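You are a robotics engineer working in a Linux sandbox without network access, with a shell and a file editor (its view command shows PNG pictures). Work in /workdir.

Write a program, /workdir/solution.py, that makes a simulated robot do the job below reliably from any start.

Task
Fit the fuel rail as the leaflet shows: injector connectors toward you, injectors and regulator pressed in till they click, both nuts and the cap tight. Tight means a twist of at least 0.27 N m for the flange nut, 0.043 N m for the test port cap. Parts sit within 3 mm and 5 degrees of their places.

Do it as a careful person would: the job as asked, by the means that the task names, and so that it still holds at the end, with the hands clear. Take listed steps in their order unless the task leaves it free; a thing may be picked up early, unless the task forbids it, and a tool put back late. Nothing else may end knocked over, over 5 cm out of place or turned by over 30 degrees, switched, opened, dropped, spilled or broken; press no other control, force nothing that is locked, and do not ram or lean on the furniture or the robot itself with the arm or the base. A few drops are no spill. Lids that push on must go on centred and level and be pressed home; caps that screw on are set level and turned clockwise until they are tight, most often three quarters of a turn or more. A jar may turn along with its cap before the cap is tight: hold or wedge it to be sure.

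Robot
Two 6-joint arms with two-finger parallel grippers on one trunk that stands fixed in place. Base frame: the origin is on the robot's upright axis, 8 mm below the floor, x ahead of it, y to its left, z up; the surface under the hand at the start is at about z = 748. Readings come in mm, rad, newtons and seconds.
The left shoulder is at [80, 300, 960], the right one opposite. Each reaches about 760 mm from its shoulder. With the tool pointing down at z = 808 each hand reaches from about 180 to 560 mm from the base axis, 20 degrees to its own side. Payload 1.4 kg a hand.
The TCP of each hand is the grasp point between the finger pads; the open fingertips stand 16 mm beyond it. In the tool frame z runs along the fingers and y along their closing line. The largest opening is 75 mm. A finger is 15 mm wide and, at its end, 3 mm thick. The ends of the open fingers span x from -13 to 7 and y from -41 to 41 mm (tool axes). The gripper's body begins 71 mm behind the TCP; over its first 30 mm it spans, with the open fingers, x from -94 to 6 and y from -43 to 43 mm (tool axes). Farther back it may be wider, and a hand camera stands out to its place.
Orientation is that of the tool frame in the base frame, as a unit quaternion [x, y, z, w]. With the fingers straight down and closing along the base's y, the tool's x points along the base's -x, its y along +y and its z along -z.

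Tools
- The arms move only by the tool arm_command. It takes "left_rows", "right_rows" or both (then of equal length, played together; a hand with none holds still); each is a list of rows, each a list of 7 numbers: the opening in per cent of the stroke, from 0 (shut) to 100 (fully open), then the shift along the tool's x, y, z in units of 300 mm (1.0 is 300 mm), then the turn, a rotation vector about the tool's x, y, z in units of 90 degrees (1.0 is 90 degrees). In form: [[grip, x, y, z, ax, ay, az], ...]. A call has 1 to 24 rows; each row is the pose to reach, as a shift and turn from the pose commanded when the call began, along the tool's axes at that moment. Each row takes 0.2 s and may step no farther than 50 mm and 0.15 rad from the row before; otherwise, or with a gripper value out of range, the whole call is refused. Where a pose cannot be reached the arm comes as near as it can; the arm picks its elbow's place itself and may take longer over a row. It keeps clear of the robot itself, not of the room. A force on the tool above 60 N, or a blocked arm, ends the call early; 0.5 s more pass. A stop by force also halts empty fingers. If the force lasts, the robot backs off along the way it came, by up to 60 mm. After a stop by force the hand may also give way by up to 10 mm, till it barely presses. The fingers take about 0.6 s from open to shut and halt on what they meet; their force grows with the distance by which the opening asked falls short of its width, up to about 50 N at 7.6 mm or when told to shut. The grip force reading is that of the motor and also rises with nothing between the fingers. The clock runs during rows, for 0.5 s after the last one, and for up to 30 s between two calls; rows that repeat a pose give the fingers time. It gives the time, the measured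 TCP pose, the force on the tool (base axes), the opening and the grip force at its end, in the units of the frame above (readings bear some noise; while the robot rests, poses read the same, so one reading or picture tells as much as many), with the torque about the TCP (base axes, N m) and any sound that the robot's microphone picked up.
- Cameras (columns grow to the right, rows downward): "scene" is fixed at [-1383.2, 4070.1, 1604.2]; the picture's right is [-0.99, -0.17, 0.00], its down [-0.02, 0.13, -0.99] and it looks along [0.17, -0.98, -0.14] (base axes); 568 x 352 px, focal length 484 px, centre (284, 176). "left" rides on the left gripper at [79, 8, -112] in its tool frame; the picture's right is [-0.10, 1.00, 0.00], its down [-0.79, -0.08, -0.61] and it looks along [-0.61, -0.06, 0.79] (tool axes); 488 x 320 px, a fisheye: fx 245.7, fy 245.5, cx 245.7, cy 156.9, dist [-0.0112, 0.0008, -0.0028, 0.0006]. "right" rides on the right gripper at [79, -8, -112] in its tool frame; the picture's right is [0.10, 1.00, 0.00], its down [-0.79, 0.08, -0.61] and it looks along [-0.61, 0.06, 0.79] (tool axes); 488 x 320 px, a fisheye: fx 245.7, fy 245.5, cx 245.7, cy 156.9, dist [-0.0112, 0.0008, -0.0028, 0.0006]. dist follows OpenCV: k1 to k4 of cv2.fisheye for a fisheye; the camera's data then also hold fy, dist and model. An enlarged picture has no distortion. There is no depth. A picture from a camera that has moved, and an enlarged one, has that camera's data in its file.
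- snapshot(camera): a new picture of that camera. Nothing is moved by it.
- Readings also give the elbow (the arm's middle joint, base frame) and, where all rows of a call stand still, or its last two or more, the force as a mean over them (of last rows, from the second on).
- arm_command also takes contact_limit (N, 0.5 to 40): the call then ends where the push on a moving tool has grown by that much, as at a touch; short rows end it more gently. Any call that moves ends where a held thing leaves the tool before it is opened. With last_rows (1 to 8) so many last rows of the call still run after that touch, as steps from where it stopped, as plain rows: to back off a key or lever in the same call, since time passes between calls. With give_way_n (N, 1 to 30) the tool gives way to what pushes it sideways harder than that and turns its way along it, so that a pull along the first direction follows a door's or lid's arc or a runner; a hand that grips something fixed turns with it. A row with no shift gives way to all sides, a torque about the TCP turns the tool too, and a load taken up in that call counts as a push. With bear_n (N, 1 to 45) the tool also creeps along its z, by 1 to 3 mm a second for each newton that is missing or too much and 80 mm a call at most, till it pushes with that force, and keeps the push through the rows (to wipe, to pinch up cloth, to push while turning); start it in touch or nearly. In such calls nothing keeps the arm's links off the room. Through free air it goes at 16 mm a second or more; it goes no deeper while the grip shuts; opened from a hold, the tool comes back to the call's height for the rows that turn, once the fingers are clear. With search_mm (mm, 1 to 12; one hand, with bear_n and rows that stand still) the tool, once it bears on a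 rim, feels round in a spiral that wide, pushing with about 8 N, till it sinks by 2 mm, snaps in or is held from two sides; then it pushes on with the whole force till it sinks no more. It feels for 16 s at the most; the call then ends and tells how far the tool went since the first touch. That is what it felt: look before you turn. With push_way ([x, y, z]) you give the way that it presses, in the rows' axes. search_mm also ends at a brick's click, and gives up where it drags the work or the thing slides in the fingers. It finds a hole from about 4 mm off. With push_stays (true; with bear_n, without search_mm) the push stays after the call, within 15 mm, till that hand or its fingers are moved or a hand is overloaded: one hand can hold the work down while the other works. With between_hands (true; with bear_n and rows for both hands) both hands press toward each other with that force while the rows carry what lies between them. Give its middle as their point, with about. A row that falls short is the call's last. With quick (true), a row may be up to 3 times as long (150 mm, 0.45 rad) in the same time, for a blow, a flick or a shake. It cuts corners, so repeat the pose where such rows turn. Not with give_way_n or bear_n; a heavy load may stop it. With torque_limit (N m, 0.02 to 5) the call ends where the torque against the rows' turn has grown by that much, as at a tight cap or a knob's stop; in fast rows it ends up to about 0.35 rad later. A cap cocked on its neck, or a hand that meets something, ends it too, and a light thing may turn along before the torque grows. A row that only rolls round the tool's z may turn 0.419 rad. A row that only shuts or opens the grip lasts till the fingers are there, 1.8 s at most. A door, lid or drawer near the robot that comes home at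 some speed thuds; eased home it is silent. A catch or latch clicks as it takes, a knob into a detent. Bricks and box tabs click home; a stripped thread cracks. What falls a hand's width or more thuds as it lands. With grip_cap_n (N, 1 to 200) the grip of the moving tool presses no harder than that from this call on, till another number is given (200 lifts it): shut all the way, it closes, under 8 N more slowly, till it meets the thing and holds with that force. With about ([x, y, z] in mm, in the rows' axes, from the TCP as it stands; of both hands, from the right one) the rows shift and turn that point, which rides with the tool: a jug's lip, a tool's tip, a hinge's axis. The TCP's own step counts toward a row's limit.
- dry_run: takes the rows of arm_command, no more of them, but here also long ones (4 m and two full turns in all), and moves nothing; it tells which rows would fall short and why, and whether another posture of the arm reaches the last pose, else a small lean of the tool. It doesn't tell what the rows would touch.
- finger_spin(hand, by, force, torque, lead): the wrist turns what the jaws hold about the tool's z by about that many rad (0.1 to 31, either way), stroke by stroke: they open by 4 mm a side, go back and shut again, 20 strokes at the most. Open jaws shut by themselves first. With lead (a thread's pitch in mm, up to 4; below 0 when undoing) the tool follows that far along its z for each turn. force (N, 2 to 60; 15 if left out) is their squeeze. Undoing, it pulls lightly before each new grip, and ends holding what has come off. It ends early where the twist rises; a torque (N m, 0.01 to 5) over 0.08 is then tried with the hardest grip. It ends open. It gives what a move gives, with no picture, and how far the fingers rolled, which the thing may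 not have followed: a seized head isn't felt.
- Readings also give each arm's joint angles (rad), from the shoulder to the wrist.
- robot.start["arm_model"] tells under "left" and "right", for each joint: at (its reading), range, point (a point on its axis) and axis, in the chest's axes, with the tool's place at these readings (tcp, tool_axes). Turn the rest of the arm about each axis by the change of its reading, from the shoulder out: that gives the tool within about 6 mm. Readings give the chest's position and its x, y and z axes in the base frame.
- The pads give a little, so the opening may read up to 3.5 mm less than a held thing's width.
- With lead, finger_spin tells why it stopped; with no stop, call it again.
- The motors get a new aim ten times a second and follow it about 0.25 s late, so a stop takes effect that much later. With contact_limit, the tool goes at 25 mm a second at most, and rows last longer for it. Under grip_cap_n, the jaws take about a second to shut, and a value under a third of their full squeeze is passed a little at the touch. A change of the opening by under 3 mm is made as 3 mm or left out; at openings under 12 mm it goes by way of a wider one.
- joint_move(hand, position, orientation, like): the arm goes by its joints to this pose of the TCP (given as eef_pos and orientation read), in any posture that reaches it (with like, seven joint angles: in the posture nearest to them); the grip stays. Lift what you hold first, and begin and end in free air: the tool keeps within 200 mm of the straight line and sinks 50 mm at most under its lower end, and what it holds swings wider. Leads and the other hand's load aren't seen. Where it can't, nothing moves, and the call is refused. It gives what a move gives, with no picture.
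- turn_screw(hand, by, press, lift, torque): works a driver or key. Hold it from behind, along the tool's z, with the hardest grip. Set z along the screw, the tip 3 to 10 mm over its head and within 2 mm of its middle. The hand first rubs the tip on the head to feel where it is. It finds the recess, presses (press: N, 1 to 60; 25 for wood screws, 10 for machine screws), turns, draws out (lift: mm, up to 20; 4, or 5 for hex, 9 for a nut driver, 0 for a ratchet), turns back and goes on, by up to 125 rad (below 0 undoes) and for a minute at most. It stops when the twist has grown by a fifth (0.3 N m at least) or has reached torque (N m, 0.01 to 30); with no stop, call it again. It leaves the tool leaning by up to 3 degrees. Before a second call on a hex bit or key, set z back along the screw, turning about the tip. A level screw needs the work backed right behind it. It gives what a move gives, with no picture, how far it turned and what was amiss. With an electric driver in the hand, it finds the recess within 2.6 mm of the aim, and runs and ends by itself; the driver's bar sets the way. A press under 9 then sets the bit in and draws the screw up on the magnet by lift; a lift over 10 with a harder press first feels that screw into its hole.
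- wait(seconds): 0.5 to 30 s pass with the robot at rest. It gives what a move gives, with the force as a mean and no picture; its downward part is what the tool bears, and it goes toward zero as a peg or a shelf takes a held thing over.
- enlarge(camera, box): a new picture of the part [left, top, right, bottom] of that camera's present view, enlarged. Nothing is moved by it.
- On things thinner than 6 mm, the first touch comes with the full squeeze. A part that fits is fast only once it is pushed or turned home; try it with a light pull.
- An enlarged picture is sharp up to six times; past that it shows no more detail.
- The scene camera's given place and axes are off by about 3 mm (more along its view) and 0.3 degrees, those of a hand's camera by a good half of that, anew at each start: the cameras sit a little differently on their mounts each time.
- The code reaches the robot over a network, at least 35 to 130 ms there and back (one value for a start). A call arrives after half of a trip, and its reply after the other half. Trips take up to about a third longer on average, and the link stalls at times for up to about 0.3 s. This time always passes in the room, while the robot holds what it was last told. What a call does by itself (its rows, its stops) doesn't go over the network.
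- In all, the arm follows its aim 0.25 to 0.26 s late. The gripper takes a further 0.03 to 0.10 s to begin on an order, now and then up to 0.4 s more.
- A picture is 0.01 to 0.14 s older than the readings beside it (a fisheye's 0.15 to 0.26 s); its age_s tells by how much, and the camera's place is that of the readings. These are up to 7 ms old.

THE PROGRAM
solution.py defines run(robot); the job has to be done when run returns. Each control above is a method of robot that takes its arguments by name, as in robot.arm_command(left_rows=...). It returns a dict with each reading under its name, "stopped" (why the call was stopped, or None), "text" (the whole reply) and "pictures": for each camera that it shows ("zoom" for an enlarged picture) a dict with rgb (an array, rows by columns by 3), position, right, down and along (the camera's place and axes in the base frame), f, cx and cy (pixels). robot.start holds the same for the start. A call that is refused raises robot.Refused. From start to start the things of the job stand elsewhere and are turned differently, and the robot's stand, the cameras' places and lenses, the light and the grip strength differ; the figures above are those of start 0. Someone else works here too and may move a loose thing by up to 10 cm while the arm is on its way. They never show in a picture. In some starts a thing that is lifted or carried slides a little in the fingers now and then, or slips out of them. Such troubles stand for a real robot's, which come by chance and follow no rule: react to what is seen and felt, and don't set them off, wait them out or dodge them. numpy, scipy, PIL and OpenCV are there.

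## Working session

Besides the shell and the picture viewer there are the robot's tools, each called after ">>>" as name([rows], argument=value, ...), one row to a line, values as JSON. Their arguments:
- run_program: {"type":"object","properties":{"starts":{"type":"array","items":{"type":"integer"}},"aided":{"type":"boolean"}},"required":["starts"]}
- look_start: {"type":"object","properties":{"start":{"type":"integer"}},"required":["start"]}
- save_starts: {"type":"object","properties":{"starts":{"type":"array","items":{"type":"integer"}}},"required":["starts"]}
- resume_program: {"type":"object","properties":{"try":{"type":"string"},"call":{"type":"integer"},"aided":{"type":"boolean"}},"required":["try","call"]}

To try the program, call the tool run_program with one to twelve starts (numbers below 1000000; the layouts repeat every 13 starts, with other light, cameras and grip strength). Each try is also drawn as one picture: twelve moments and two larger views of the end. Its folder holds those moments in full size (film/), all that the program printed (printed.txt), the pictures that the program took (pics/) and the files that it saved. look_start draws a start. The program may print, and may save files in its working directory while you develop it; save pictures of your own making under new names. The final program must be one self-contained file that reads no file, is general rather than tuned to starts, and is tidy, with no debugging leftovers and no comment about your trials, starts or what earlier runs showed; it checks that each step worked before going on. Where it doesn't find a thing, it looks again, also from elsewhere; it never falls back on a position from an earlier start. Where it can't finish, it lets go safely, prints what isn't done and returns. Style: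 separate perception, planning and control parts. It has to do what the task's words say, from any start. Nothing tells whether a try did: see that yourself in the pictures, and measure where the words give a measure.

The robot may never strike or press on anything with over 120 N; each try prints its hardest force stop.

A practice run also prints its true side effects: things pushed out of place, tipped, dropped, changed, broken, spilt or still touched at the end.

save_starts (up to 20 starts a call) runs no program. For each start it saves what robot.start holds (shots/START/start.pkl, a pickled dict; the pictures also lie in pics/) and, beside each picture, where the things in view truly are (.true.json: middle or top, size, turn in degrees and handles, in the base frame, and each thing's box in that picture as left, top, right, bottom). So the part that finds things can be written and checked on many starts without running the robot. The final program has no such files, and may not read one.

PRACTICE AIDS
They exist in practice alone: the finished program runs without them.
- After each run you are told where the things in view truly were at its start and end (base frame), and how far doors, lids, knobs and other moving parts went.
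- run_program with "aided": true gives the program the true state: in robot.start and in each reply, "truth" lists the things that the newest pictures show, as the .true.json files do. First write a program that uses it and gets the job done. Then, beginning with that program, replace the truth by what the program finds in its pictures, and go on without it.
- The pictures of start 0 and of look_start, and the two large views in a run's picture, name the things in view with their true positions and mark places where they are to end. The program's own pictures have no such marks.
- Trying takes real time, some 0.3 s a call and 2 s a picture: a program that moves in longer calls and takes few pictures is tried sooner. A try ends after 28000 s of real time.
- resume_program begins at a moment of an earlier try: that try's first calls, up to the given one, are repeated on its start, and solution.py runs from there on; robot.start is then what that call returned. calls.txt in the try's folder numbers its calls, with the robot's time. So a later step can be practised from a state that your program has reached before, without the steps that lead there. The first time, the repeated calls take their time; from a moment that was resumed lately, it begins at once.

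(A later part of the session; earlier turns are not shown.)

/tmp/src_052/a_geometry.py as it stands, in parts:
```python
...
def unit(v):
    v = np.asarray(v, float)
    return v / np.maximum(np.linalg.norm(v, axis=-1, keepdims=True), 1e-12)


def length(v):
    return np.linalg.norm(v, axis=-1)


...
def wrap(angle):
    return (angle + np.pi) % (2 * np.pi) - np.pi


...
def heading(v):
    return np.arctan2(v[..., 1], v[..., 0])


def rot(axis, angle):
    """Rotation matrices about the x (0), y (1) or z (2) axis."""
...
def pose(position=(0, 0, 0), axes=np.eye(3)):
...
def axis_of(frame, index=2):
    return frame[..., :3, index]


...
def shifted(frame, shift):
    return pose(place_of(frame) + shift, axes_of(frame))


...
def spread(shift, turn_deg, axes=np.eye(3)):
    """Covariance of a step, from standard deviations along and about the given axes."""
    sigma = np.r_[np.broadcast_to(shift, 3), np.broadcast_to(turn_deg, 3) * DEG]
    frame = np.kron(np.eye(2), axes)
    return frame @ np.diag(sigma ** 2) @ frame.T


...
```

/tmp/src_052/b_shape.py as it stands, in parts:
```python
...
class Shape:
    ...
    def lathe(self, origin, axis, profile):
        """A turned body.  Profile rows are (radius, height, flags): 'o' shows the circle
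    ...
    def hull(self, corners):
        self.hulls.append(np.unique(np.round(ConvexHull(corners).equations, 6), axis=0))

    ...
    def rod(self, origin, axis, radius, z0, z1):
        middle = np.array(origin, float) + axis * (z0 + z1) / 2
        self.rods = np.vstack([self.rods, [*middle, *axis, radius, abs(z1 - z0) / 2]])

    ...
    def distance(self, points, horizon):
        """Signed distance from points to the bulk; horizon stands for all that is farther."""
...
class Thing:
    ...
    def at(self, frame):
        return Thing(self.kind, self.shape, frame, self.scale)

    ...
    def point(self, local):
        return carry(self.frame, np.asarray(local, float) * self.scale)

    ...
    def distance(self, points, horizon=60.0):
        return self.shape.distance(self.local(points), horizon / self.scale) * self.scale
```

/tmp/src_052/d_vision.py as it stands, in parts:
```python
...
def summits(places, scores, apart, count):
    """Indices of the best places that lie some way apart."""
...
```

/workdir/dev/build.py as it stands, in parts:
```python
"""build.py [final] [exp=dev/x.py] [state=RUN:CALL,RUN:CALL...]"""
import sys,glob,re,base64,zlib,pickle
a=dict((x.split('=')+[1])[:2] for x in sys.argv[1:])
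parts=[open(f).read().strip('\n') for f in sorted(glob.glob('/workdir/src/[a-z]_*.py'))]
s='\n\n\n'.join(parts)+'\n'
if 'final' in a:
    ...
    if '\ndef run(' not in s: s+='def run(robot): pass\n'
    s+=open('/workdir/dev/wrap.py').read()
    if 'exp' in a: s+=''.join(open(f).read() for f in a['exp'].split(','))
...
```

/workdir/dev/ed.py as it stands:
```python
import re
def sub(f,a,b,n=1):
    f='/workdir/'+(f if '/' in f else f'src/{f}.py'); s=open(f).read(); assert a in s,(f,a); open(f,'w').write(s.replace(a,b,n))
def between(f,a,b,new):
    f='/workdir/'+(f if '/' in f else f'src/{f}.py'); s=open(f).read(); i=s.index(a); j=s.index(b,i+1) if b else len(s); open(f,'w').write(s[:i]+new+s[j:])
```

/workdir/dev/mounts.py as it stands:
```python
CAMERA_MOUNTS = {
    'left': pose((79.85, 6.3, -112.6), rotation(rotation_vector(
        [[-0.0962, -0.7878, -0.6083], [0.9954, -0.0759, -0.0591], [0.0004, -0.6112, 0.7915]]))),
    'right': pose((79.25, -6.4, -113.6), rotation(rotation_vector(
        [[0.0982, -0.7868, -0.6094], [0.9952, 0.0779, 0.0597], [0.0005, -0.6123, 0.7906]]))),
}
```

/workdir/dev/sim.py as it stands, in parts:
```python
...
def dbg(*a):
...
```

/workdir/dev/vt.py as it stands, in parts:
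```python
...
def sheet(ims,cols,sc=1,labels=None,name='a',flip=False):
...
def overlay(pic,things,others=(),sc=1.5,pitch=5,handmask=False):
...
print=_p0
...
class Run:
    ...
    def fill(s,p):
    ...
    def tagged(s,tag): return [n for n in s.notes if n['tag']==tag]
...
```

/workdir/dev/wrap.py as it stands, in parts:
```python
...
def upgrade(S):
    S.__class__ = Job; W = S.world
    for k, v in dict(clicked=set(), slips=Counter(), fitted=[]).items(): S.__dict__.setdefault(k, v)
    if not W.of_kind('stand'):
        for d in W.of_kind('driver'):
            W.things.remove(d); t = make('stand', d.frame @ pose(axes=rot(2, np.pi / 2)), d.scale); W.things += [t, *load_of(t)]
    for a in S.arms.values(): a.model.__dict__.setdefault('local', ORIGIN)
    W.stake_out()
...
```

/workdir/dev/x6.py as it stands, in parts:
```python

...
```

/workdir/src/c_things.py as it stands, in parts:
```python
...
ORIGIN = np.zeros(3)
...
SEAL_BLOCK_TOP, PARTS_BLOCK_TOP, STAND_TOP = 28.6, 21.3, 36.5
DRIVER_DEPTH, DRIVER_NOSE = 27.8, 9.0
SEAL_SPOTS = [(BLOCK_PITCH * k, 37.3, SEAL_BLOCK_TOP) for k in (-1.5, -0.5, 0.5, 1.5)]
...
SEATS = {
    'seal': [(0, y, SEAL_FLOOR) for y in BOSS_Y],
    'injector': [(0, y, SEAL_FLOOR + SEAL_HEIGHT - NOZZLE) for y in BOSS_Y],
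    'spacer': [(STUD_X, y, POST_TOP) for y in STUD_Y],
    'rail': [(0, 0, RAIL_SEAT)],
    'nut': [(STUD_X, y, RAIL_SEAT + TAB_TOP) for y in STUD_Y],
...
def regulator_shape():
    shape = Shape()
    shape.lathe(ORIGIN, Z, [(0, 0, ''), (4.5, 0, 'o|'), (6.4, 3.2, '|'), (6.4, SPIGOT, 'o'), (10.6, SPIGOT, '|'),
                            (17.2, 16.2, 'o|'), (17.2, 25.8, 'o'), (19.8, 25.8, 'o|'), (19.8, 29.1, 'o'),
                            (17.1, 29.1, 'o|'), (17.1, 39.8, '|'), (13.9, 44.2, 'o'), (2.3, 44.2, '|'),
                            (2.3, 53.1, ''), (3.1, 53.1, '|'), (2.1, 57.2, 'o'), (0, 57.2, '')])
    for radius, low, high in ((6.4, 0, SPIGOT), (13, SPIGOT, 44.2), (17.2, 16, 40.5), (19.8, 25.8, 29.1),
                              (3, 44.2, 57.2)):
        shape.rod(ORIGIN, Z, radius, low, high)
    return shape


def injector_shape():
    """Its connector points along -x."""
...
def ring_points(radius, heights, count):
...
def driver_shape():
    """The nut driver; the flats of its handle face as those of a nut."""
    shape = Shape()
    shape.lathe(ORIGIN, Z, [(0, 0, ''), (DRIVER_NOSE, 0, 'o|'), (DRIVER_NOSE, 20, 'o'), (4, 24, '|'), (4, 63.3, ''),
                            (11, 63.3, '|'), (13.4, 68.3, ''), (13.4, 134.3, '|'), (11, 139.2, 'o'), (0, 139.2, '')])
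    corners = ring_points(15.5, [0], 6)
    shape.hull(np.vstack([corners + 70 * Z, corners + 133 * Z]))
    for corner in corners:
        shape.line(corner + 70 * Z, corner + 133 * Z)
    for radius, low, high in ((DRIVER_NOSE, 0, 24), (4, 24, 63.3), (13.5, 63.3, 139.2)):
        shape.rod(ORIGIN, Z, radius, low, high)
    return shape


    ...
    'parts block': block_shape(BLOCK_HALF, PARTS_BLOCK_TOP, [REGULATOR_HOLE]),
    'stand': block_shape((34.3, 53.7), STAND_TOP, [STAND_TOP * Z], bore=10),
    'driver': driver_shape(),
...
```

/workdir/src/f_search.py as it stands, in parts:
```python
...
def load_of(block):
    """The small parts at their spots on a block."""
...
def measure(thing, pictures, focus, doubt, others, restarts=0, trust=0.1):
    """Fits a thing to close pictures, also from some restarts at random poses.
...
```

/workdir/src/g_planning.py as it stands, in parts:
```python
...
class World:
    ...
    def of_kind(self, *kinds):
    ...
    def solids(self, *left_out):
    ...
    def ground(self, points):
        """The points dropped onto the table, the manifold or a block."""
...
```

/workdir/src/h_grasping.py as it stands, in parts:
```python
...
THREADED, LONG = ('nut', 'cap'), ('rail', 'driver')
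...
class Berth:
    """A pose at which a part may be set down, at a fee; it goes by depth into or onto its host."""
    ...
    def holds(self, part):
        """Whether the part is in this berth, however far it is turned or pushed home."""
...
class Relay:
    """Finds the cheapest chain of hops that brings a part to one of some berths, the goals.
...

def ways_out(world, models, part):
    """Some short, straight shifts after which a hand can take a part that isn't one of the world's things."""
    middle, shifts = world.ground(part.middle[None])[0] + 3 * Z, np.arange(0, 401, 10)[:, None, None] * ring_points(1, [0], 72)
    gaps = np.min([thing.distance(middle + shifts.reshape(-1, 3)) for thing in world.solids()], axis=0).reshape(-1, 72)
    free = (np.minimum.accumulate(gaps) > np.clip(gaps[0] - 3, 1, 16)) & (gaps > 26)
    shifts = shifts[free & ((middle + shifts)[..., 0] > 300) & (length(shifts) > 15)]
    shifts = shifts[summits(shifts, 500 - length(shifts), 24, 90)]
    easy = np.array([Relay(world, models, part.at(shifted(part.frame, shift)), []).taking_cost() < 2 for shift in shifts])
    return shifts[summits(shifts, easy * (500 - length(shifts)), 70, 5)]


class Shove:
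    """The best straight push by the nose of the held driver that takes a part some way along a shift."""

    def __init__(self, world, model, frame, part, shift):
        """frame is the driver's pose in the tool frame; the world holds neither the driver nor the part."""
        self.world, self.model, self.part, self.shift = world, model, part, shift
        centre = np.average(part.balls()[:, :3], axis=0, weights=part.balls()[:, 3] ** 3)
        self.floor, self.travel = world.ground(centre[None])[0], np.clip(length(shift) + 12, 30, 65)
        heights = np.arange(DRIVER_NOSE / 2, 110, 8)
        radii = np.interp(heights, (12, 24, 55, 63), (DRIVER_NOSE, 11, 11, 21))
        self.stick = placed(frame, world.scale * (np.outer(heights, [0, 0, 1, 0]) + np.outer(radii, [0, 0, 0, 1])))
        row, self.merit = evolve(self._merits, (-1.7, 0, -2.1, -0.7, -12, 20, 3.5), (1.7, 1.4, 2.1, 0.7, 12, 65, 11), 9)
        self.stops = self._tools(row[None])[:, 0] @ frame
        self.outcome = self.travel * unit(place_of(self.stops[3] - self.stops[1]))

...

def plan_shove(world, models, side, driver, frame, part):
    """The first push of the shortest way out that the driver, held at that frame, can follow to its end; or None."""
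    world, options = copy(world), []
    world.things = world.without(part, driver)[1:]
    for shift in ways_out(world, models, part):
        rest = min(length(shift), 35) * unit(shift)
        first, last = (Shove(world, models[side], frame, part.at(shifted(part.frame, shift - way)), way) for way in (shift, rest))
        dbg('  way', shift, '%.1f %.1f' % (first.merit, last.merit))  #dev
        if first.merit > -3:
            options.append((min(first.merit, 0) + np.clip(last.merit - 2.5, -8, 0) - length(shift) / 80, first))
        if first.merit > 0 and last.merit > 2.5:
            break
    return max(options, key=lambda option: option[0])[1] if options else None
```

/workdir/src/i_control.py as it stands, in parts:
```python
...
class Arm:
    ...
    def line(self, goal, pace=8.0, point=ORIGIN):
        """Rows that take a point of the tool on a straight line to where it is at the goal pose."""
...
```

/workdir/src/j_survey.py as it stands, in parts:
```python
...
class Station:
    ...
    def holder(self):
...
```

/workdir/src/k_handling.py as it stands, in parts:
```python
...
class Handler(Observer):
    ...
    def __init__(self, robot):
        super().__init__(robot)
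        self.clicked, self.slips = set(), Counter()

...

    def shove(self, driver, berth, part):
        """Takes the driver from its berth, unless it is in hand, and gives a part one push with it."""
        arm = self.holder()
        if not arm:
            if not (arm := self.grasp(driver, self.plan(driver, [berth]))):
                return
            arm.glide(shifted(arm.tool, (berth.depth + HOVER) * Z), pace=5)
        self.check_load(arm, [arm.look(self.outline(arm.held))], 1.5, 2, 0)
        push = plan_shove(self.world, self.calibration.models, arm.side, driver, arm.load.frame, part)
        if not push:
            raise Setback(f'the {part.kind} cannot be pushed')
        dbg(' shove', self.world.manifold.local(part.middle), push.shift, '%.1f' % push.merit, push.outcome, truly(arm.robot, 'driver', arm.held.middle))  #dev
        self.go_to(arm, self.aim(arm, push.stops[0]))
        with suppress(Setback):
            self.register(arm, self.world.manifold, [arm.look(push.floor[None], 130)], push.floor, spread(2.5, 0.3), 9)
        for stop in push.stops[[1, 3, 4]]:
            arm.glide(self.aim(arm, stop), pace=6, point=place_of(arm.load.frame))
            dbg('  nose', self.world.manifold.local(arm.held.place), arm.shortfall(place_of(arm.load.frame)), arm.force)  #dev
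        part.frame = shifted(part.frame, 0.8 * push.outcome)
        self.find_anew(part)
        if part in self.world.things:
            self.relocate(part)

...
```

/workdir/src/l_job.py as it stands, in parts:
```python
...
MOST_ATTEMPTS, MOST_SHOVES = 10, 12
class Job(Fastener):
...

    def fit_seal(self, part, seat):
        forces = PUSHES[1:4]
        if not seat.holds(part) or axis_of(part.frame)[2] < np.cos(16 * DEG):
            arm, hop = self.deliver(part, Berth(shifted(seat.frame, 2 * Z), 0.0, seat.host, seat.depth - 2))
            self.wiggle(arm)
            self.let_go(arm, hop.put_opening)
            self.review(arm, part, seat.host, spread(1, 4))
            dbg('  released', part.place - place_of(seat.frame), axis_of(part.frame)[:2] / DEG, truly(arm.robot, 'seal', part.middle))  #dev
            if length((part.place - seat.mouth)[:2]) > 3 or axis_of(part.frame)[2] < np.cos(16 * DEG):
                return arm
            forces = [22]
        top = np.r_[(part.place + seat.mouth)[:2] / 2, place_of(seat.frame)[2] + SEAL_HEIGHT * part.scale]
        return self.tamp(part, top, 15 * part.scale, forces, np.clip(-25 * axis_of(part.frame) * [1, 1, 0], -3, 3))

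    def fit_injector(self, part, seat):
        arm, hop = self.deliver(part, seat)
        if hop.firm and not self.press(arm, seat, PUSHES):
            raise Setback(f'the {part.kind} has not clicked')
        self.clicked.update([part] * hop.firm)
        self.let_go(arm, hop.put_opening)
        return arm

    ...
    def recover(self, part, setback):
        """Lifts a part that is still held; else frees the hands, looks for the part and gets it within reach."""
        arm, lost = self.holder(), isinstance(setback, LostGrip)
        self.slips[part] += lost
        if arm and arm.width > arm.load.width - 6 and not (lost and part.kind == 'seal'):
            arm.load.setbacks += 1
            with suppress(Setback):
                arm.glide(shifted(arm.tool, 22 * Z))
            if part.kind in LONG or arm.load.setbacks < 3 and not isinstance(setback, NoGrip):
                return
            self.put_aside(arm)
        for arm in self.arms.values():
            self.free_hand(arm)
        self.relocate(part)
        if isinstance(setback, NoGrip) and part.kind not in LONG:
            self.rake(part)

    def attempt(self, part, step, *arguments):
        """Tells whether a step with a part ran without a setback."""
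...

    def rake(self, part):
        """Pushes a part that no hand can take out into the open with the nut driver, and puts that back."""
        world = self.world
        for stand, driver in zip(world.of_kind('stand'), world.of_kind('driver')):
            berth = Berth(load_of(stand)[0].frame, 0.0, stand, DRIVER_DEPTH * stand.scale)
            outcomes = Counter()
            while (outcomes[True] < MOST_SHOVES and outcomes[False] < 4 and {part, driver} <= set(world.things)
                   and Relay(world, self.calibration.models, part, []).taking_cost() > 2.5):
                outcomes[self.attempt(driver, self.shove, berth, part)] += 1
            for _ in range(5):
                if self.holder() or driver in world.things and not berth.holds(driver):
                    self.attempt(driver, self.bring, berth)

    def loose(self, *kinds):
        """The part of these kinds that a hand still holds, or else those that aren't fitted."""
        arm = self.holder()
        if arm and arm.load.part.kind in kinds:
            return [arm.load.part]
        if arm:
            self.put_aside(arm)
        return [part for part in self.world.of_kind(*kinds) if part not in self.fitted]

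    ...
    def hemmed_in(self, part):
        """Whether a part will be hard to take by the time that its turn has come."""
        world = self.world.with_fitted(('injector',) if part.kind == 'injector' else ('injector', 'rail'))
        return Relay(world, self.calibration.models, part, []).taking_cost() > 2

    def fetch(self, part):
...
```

View /workdir/pics/a.png

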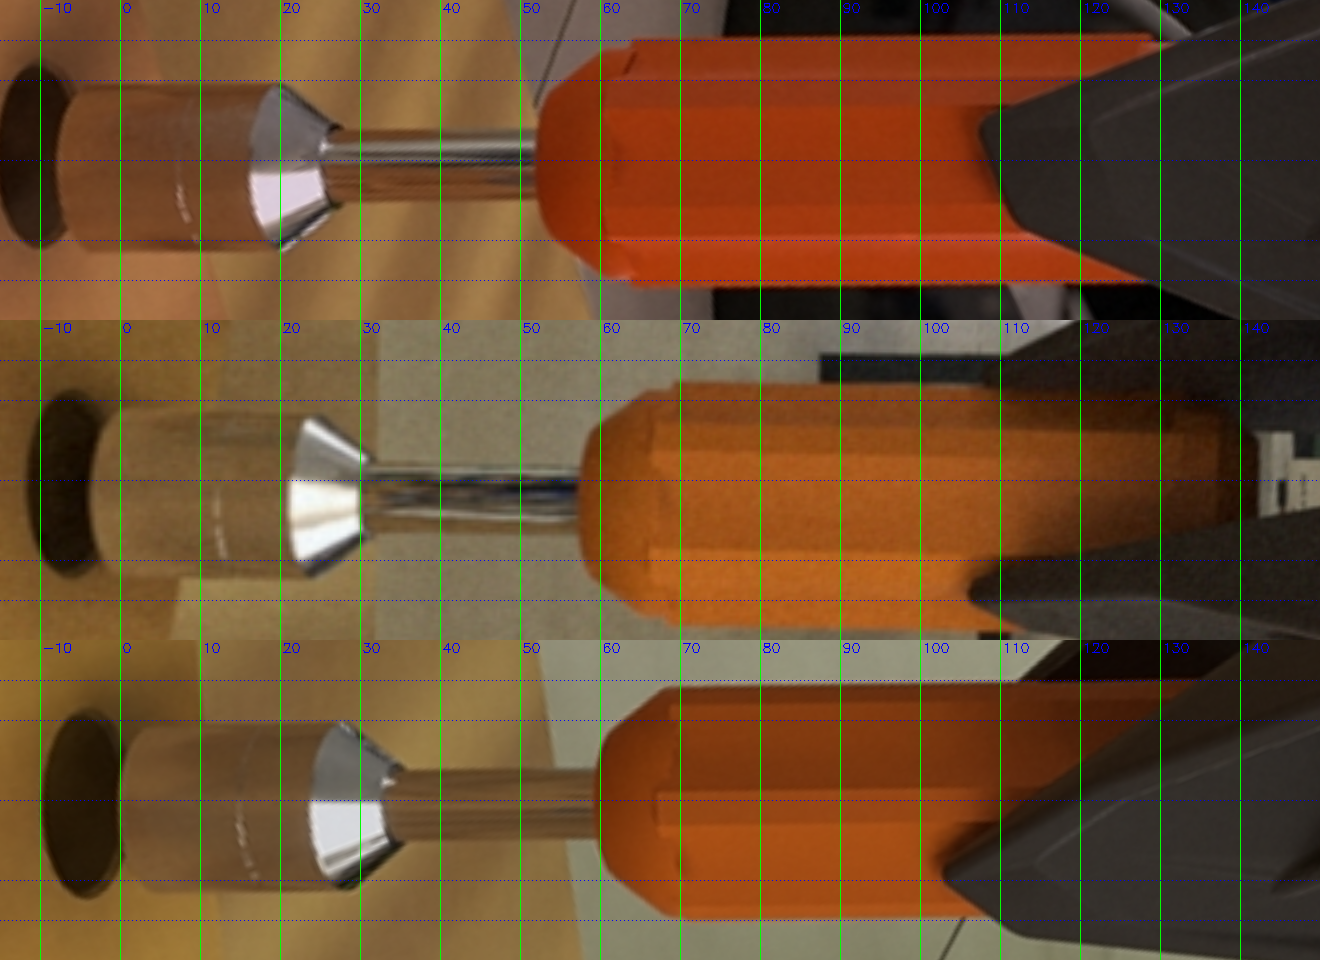

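```bash
cd /workdir && grep -n "^def measure" -A32 src/f_search.py; python3 - <<'E'
exec(open('/workdir/dev/ed.py').read())
sub('c_things','DRIVER_DEPTH, DRIVER_NOSE = 27.8, 9.0','DRIVER_DEPTH, DRIVER_NOSE = 27.8, 10.3')
between('c_things',"    shape.lathe(ORIGIN, Z, [(0, 0, ''), (DRIVER_NOSE, 0,","        shape.rod(ORIGIN, Z, radius, low, high)\n    return shape\n\n\ndef leaflet",
'''    shape.lathe(ORIGIN, Z, [(0, 0, ''), (DRIVER_NOSE, 0.4, 'o|'), (DRIVER_NOSE, 24, 'o|'), (4.4, 31.3, '|'), (4.4, 59.2, ''),
                            (8.8, 59.2, 'o|'), (14, 66.8, ''), (14, 132.5, '|'), (8.8, 139.2, 'o'), (0, 139.2, '')])
    corners = ring_points(15.3, [0], 6)
    shape.hull(np.vstack([corners + 68.6 * Z, corners + 131 * Z]))
    for corner in corners:
        shape.line(corner + 68.6 * Z, corner + 131 * Z)
    for radius, low, high in ((DRIVER_NOSE, 0, 28), (4.4, 28, 60), (13.5, 60, 139.2)):
''')
sub('c_things','bore=10)','bore=11.5)')
sub('l_job','self.clicked.update([part] * hop.firm)','self.clicked.update([part] if hop.firm else [])')
E
cat > dev/prof2.py <<'E'
exec(open('/workdir/dev/vt.py').read())
ims=[]
for r in ('054_start57','054_start52','054_start60'):
    R=Run(r); G={}
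    for n in R.tagged('measure'):
        if n['fit'].kind in('driver','stand'): G.setdefault((n['call'],n['fit'].kind),[]).append(n)
    o=[]
    for (c,k),N in list(G.items())[::2 if len(G)>30 else 1][:22]:
        n=N[-1]; P=[R.fill(n['picture'])]
        f=measure(n['thing'],P,n['focus'],n['doubt']+spread(3,.1),n['others'],restarts=10)
        o.append('%d%s %.2f>%.2f'%(c,k[0],n['match'],f.match))
        if c in (153,156,158,419,424,416) and r[-2:]=='57': ims.append(overlay(P[0],[f.thing],n['others'],1))
    print(r,' '.join(o))
sheet(ims,3,flip=True)
E
python3 dev/prof2.py
```

```text
264:def measure(thing, pictures, focus, doubt, others, restarts=0, trust=0.1):
265-    """Fits a thing to close pictures, also from some restarts at random poses.
266-
267-    doubt is the covariance of its pose at the point focus; trust is what the pictures count
268-    against it, given that the errors of neighbouring edges go together.
269-    """
270-    per_mm = np.mean([picture.focal[0] / length(focus - picture.eye) for picture in pictures])
271-    others = [other for other in others if any(in_the_way(other, picture.eye, focus, 110) for picture in pictures)]
272-    span = 2.5 * np.sqrt(np.diag(doubt)[:3].max())
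273-    doubt = spread_at(doubt, thing.place - focus)
274-    blurs = np.maximum(per_mm * np.array([2.0, 1.4, 1.0, 0.7, 0.45, 0.3, 0.2, 0.15]), 1)
275-    yaws = np.array((0, 20, -20) if thing.kind == 'nut' and doubt[5, 5] > (10 * DEG) ** 2 else (0,)) * DEG
276-    steps = np.random.default_rng(0).multivariate_normal(np.zeros(6), doubt, restarts // 2)
277-    starts = []
278-    for frame in [*(thing.frame @ pose(axes=rot(2, yaws))), *(nudged(thing.frame, step) for step in (*steps, *-steps))]:
279-        slid = [thing.at(frame)]
280-        for picture in (pictures[0], pictures[-1])[:len(pictures)]:
281-            slid += slide_onto_edges(slid[len(slid) > 1], picture, span, others, keep=1 if restarts else 3)
282-        starts += slid[-1:] if restarts else slid
283-    slack = [0.001 if length(picture.eye - pictures[0].eye) < 5 else 0.15 for picture in pictures]
284-    fits = [fit_edges(start, pictures, doubt * np.sqrt(trust), others, blurs[0 if restarts else 2:6], thing.frame, slack)
285-            for start in starts]
286-    fits = [fit_edges(fit.thing, pictures, doubt * trust, others, blurs[5:], thing.frame, slack) for fit in fits]
287-    strays = [difference(fit.thing.frame, thing.frame) for fit in fits]
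288-    merits = [fit.match * min(1, fit.count / 40) - 0.008 * stray @ np.linalg.solve(doubt, stray)
289-              for fit, stray in zip(fits, strays)]
290-    return fits[int(np.argmax(merits))]
054_start57 155d 0.56>0.56 162d 0.56>0.65 205d 0.59>0.67 244d 0.65>0.73 290d 0.56>0.62 333d 0.59>0.68 372d 0.64>0.62 413s 0.69>0.75 418s 0.68>0.77 419d 0.56>0.76 424s 0.60>0.61 427s 0.66>0.74 428d 0.55>0.78 433s 0.60>0.61 438s 0.68>0.75 443s 0.65>0.71 444d 0.52>0.65 448s 0.64>0.66 453s 0.71>0.76 458s 0.72>0.73 459d 0.60>0.83 464s 0.70>0.74
054_start52 143d 0.67>0.61 145d 0.62>0.68 149d 0.60>0.67 171d 0.63>0.75 197d 0.66>0.76 222d 0.63>0.76 242d 0.64>0.72 266d 0.67>0.66 286d 0.65>0.73 306d 0.64>0.71 326d 0.61>0.72 348d 0.65>0.68 369d 0.68>0.75 390s 0.65>0.80 393s 0.64>0.65 395s 0.59>0.79 396s 0.75>0.78 396d 0.49>0.69 401s 0.64>0.81 404s 0.60>0.67 406s 0.61>0.77 407s 0.75>0.76
054_start60 145d 0.75>0.74 147d 0.69>0.70 151d 0.63>0.75 171d 0.63>0.69 191s 0.60>0.74 194s 0.64>0.67 196s 0.68>0.78 197s 0.71>0.68 197d 0.61>0.80 205s 0.72>0.72 205d 0.72>0.73
```

View /workdir/pics/a.png

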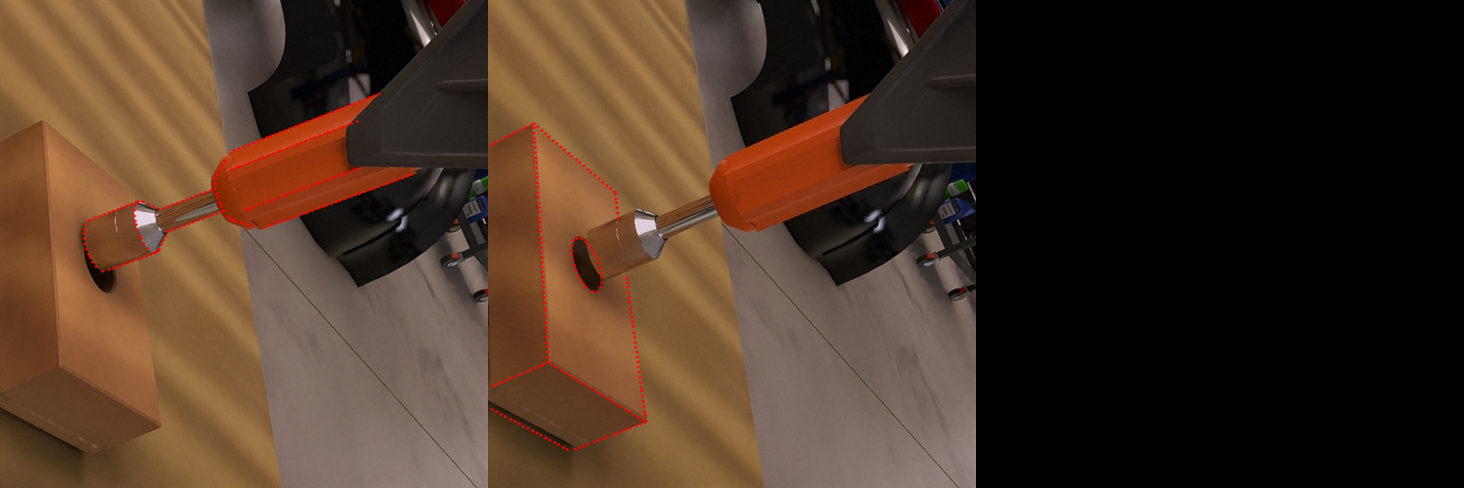

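```bash
cd /workdir && python3 - <<'E'
exec(open('/workdir/dev/ed.py').read())
between('h_grasping','def ways_out(','class Shove:','''def ways_out(world, models, part, drift):
    """Some short, straight shifts after which a hand can take a part, however it has turned on the way.

    The part isn't one of the world's things; drift is the way that it has come, and shouldn't go back.
    """
    def ease(shift):
        turns = pose(part.middle + shift, rot(2, np.arange(4) * np.pi / 2 - heading(axis_of(part.frame))))
        return np.mean([Relay(world, models, part.at(frame), []).taking_cost() < 2
                        for frame in turns @ shifted(part.frame, -part.middle)])

    middle, shifts = world.ground(part.middle[None])[0] + 3 * Z, np.arange(0, 401, 10)[:, None, None] * ring_points(1, [0], 72)
    gaps = np.min([thing.distance(middle + shifts.reshape(-1, 3)) for thing in world.solids()], axis=0).reshape(-1, 72)
    free = (np.minimum.accumulate(gaps) > np.clip(gaps[0] - 3, 1, 16)) & (gaps > 26)
    shifts = shifts[free & ((middle + shifts)[..., 0] > 300) & (length(shifts) > 15)]
    shifts = shifts[summits(shifts, 500 - length(shifts), 24, 90)]
    eases = np.array([ease(shift) for shift in shifts])
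    return shifts[summits(shifts, (eases > 0) * (800 + 150 * eases - length(shifts) - 300 * (shifts @ drift < 0)), 70, 5)]


''')
sub('h_grasping','(12, 24, 55, 63), (DRIVER_NOSE, 11, 11, 21)','(12, 24, 52, 60), (DRIVER_NOSE, 12, 11, 21)')
sub('h_grasping','def plan_shove(world, models, side, driver, frame, part):','def plan_shove(world, models, side, driver, frame, part, drift):')
sub('h_grasping','in ways_out(world, models, part):','in ways_out(world, models, part, drift):')
sub('h_grasping','''            options.append((min(first.merit, 0) + np.clip(last.merit - 2.5, -8, 0) - length(shift) / 80, first))''',
'''            merit = min(first.merit, 0) + np.clip(last.merit - 2.5, -8, 0)
            options.append((merit - length(shift) / 80 - 4 * (shift @ drift < 0), first))''')
sub('k_handling','def shove(self, driver, berth, part):\n        """Takes the driver from its berth, unless it is in hand, and gives a part one push with it."""',
 'def shove(self, driver, berth, part, start):\n        """Takes the driver from its berth, unless it is in hand, and pushes a part farther from its start."""')
sub('k_handling','driver, arm.load.frame, part)','driver, arm.load.frame, part, part.middle - start)')
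sub('k_handling','self.clicked, self.slips = set(), Counter()','self.clicked, self.slips, self.setbacks = set(), Counter(), Counter()')
between('l_job','    def rake(self, part):','    def loose(','''    def rake(self, part):
        """Pushes a part that is hard to take out into the open with the nut driver, and puts that back."""
        world, start = self.world, part.middle
        for stand, driver in zip(world.of_kind('stand'), world.of_kind('driver')):
            berth = Berth(load_of(stand)[0].frame, 0.0, stand, DRIVER_DEPTH * stand.scale)
            outcomes = Counter()
            while (outcomes[True] < MOST_SHOVES and outcomes[False] < 4 and {part, driver} <= set(world.things)
                   and self.taking_cost(part, world) > 1.3 + 0.1 * outcomes[True]):
                outcomes[self.attempt(driver, self.shove, berth, part, start)] += 1
            for _ in range(5):
                if self.holder() or driver in world.things and not berth.holds(driver):
                    self.attempt(driver, self.bring, berth)

''')
sub('l_job','''        if isinstance(setback, NoGrip) and part.kind not in LONG:
            self.rake(part)''','''        stuck = isinstance(setback, NoGrip) or self.setbacks[part] > 2
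        if stuck and part.kind not in LONG and not self.in_seat(part) and self.taking_cost(part, self.world) > 2.5:
            self.rake(part)''')
sub('l_job','''        self.slips[part] += lost
''','''        self.slips[part] += lost
        self.setbacks[part] += 1
''')
sub('l_job','''    def fit_seal(self''','''    def in_seat(self, part):
        return any(length((part.place - place)[:2]) < 12 and part.place[2] > place[2] - 6
                   for place in self.world.manifold.point(SEATS[part.kind]))

    def taking_cost(self, part, world):
        return Relay(world, self.calibration.models, part, []).taking_cost()

    def fit_seal(self''')
sub('l_job','return Relay(world, self.calibration.models, part, []).taking_cost() > 2\n','return self.taking_cost(part, world) > 2\n')
sub('dev/wrap.py','slips=Counter(),','slips=Counter(), setbacks=Counter(),')
E
export OMP_NUM_THREADS=1 OPENBLAS_NUM_THREADS=1; (K=lay timeout 550 python3 dev/sim.py 054_start52:136 054_start60:140 > /tmp/a.txt 2>&1 & (K=lay timeout 300 python3 dev/sim.py 054_start57:133; timeout 250 python3 dev/sim.py 1) > /tmp/b.txt 2>&1; wait); cat /tmp/a.txt /tmp/b.txt
```

```text
054_start52:136 seal F:inj[141  96  19] -18.6 w14/3 sn !there is no way to bring the injector to its place sh[141  96]>[57 68]:2.1 sh[147 147]>[51 73]:3.0
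054_start52:136 72s 32 calls
054_start60:140 seal F:inj[141 -10  17] 2.3 w14/9 sn !there is no way to bring the injector to its place sh[141 -10]>[50  0]:-0.4
054_start60:140 45s 25 calls
054_start57:133 seal F:reg[  47 -253   19] 4.97:Rw13@0,2(50/47>0/0) F:inj[152  58  10] -127.2 w16/32 sn !there is no way to bring the injector to its place sh[152  58]>[ 10 119]:3.7 sh[141 117]>[18 67]:-0.9 sh[126 174]>[63 29]:-2.9 sh[185 181]>[ 5 19]:2.4 sh[193 209]>[20  0]:2.4 !the injector cannot be pushed F:inj[222 206  10] 0.8 w13/14 sn
054_start57:133 235s 78 calls
1 injector 5.14:Rw22@0,27(13/5>17/9)ly396,-525 4.60:Lw22@0,28(29/5>30/5)ly509,40 4.32:Lw40@-8,45(20/7>70/0)up415,-296 4.49:Lw22@0,32(14/3>15/5)ly413,67
1 80s 445 calls
```

```bash
cd /workdir && python3 - <<'E'
exec(open('/workdir/dev/ed.py').read())
sub('h_grasping','"""Some short, straight shifts after which a hand can take a part, however it has turned on the way.','"""Straight shifts, with their merits, after which a hand can take a part, however it has turned on the way.')
between('h_grasping','    eases = np.array([ease(shift)','class Shove:','''    eases = np.array([ease(shift) for shift in shifts])
    merits = (eases > 0) * (10 + 6 * eases - length(shifts) / 80 - 4 * (shifts @ drift < 0))
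    return [(shifts[index], merits[index]) for index in summits(shifts, merits, 70, 5)]


''')
between('h_grasping','    for shift in ways_out(',None,'''    for shift, merit in ways_out(world, models, part, drift):
        rest = min(length(shift), 35) * unit(shift)
        first, last = (Shove(world, models[side], frame, part.at(shifted(part.frame, shift - way)), way) for way in (shift, rest))
        dbg('  way', shift, '%.1f %.1f %.1f' % (merit, first.merit, last.merit))  #dev
        if first.merit > -3:
            options.append((merit + min(first.merit, 0) + np.clip(last.merit - 2.5, -8, 0), first))
        if first.merit > 0 and last.merit > 2.5:
            break
    return max(options, key=lambda option: option[0])[1] if options else None
''')
sub('h_grasping','The first push of the shortest way out','The first push of the best way out')
E
export OMP_NUM_THREADS=1 OPENBLAS_NUM_THREADS=1; (V=1 K=lay timeout 550 python3 dev/sim.py 054_start52:136 054_start60:140 > /tmp/a.txt 2>&1 & (V=1 K=lay timeout 300 python3 dev/sim.py 054_start57:133; timeout 250 python3 dev/sim.py 7) > /tmp/b.txt 2>&1; wait); cat /tmp/a.txt /tmp/b.txt | grep -E "^  way|^ shove|^054|^7|Error" | cut -c1-250
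```

```text
  way [57.85 68.94  0.  ] 13.4 2.1 4.2
 shove [141.09  96.04  19.24] [57.85 68.94  0.  ] 2.1 [ 5.06 64.8   0.  ] None
  way [20.  0.  0.] 14.2 -30.0 -30.0
  way [51.62 73.72  0.  ] 11.9 3.0 1.6
  way [ 80.   138.56   0.  ] 11.0 3.2 -32.0
  way [125.   216.51   0.  ] 9.9 3.2 -1000.3
  way [  28.76 -328.74    0.  ] 7.9 2.6 4.8
 shove [147.13 147.75  19.24] [51.62 73.72  0.  ] 3.0 [ 4.7  64.83  0.  ] None
054_start52:136 seal F:inj[141  96  19] -18.6 w14/3 sn !there is no way to bring the injector to its place sh[141  96]>[57 68]:2.1 sh[147 147]>[51 73]:3.0
054_start52:136 71s 32 calls
  way [  13.94 -159.39    0.  ] 14.0 4.6 4.8
 shove [141.1  -10.85  17.01] [  13.94 -159.39    0.  ] 4.6 [  1.05 -64.99   0.  ] None
  way [ 15.63 -88.63   0.  ] 14.9 4.6 4.9
 shove [143.49 -69.39  17.01] [ 15.63 -88.63   0.  ] 4.6 [  4.1  -64.87   0.  ] None
  way [ 10.26 -28.19   0.  ] 15.6 4.7 4.7
 shove [ 148.62 -127.75   17.01] [ 10.26 -28.19   0.  ] 4.7 [  7.51 -41.32   0.  ] None
054_start60:140 seal F:inj[141 -10  17] 2.3 w14/9 sn !there is no way to bring the injector to its place sh[141 -10]>[  13 -159]:4.6 sh[143 -69]>[ 15 -88]:4.6 sh[ 148 -127]>[ 10 -28]:4.7
054_start60:140 72s 37 calls
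  way [ 10.46 119.54   0.  ] 11.5 3.7 2.6
 shove [152.91  58.73  10.59] [ 10.46 119.54   0.  ] 3.7 [-14.92  63.26   0.  ] None
  way [  0. 120.   0.] 14.5 -0.4 -4.7
  way [34.41 49.15  0.  ] 12.2 -0.5 1.8
  way [ 58.14 159.75   0.  ] 10.9 -0.4 -133.9
  way [ 75.06 280.12   0.  ] 10.9 -0.9 -1000.7
  way [  26.15 -298.86    0.  ] 6.8 -9.9 4.9
 shove [141.79 117.15  15.91] [34.41 49.15  0.  ] -0.5 [-3.21 64.92  0.  ] None
  way [-10.42  59.09   0.  ] 15.2 -60.6 -3.5
  way [-26.05 147.72   0.  ] 14.1 -60.6 0.4
  way [-39.94 226.51   0.  ] 13.1 -60.6 -203.4
  way [67.61 18.12  0.  ] 12.1 -23.0 -6.7
  way [-27.02 308.82   0.  ] 12.1 -61.3 -1000.6
  way [-10.42  59.09   0.  ] 15.2 -60.6 -3.5
  way [-26.05 147.72   0.  ] 14.1 -60.6 0.4
  way [-39.94 226.51   0.  ] 13.1 -60.6 -203.4
  way [67.61 18.12  0.  ] 12.1 -23.0 -6.7
  way [-27.02 308.82   0.  ] 12.1 -61.3 -1000.6
  way [-10.42  59.09   0.  ] 15.2 -60.6 -3.5
  way [-26.05 147.72   0.  ] 14.1 -60.6 0.4
  way [-39.94 226.51   0.  ] 13.1 -60.6 -203.4
  way [67.61 18.12  0.  ] 12.1 -23.0 -6.7
  way [-27.02 308.82   0.  ] 12.1 -61.3 -1000.6
  way [-10.42  59.09   0.  ] 15.2 -60.6 -3.5
  way [-26.05 147.72   0.  ] 14.1 -60.6 0.4
  way [-39.94 226.51   0.  ] 13.1 -60.6 -203.4
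  way [67.61 18.12  0.  ] 12.1 -23.0 -6.7
  way [-27.02 308.82   0.  ] 12.1 -61.3 -1000.6
054_start57:133 seal F:reg[  47 -253   19] 4.97:Rw13@0,2(50/47>0/0) F:inj[152  58  10] -127.2 w16/32 sn !there is no way to bring the injector to its place sh[152  58]>[ 10 119]:3.7 sh[141 117]>[34 49]:-0.5 !the injector cannot be pushed F:inj[141 17
054_start57:133 199s 56 calls
7 seal F:inj[158 196  10] 2.8 w22/5 sn F:reg[ 171 -133   21] 0.5 w40/20 sn
7 injector 5.77:Lw22@0,21(11/11>15/5)ly468,221 4.13:Lw14@-21,47(50/0>90/90)boss 4.24:Lw14@-21,47(35/0>90/90)boss 4.04:Lw40@-8,45(20/3>70/0)boss
7 51s 402 calls
```

```bash
cd /workdir && grep "^054_start57:133 seal" /tmp/b.txt | cut -c230-; python3 dev/build.py exp=dev/x6.py
```

```text
e pushed F:inj[141 176  16] 1.6 w14/17 sn
3591 lines
```

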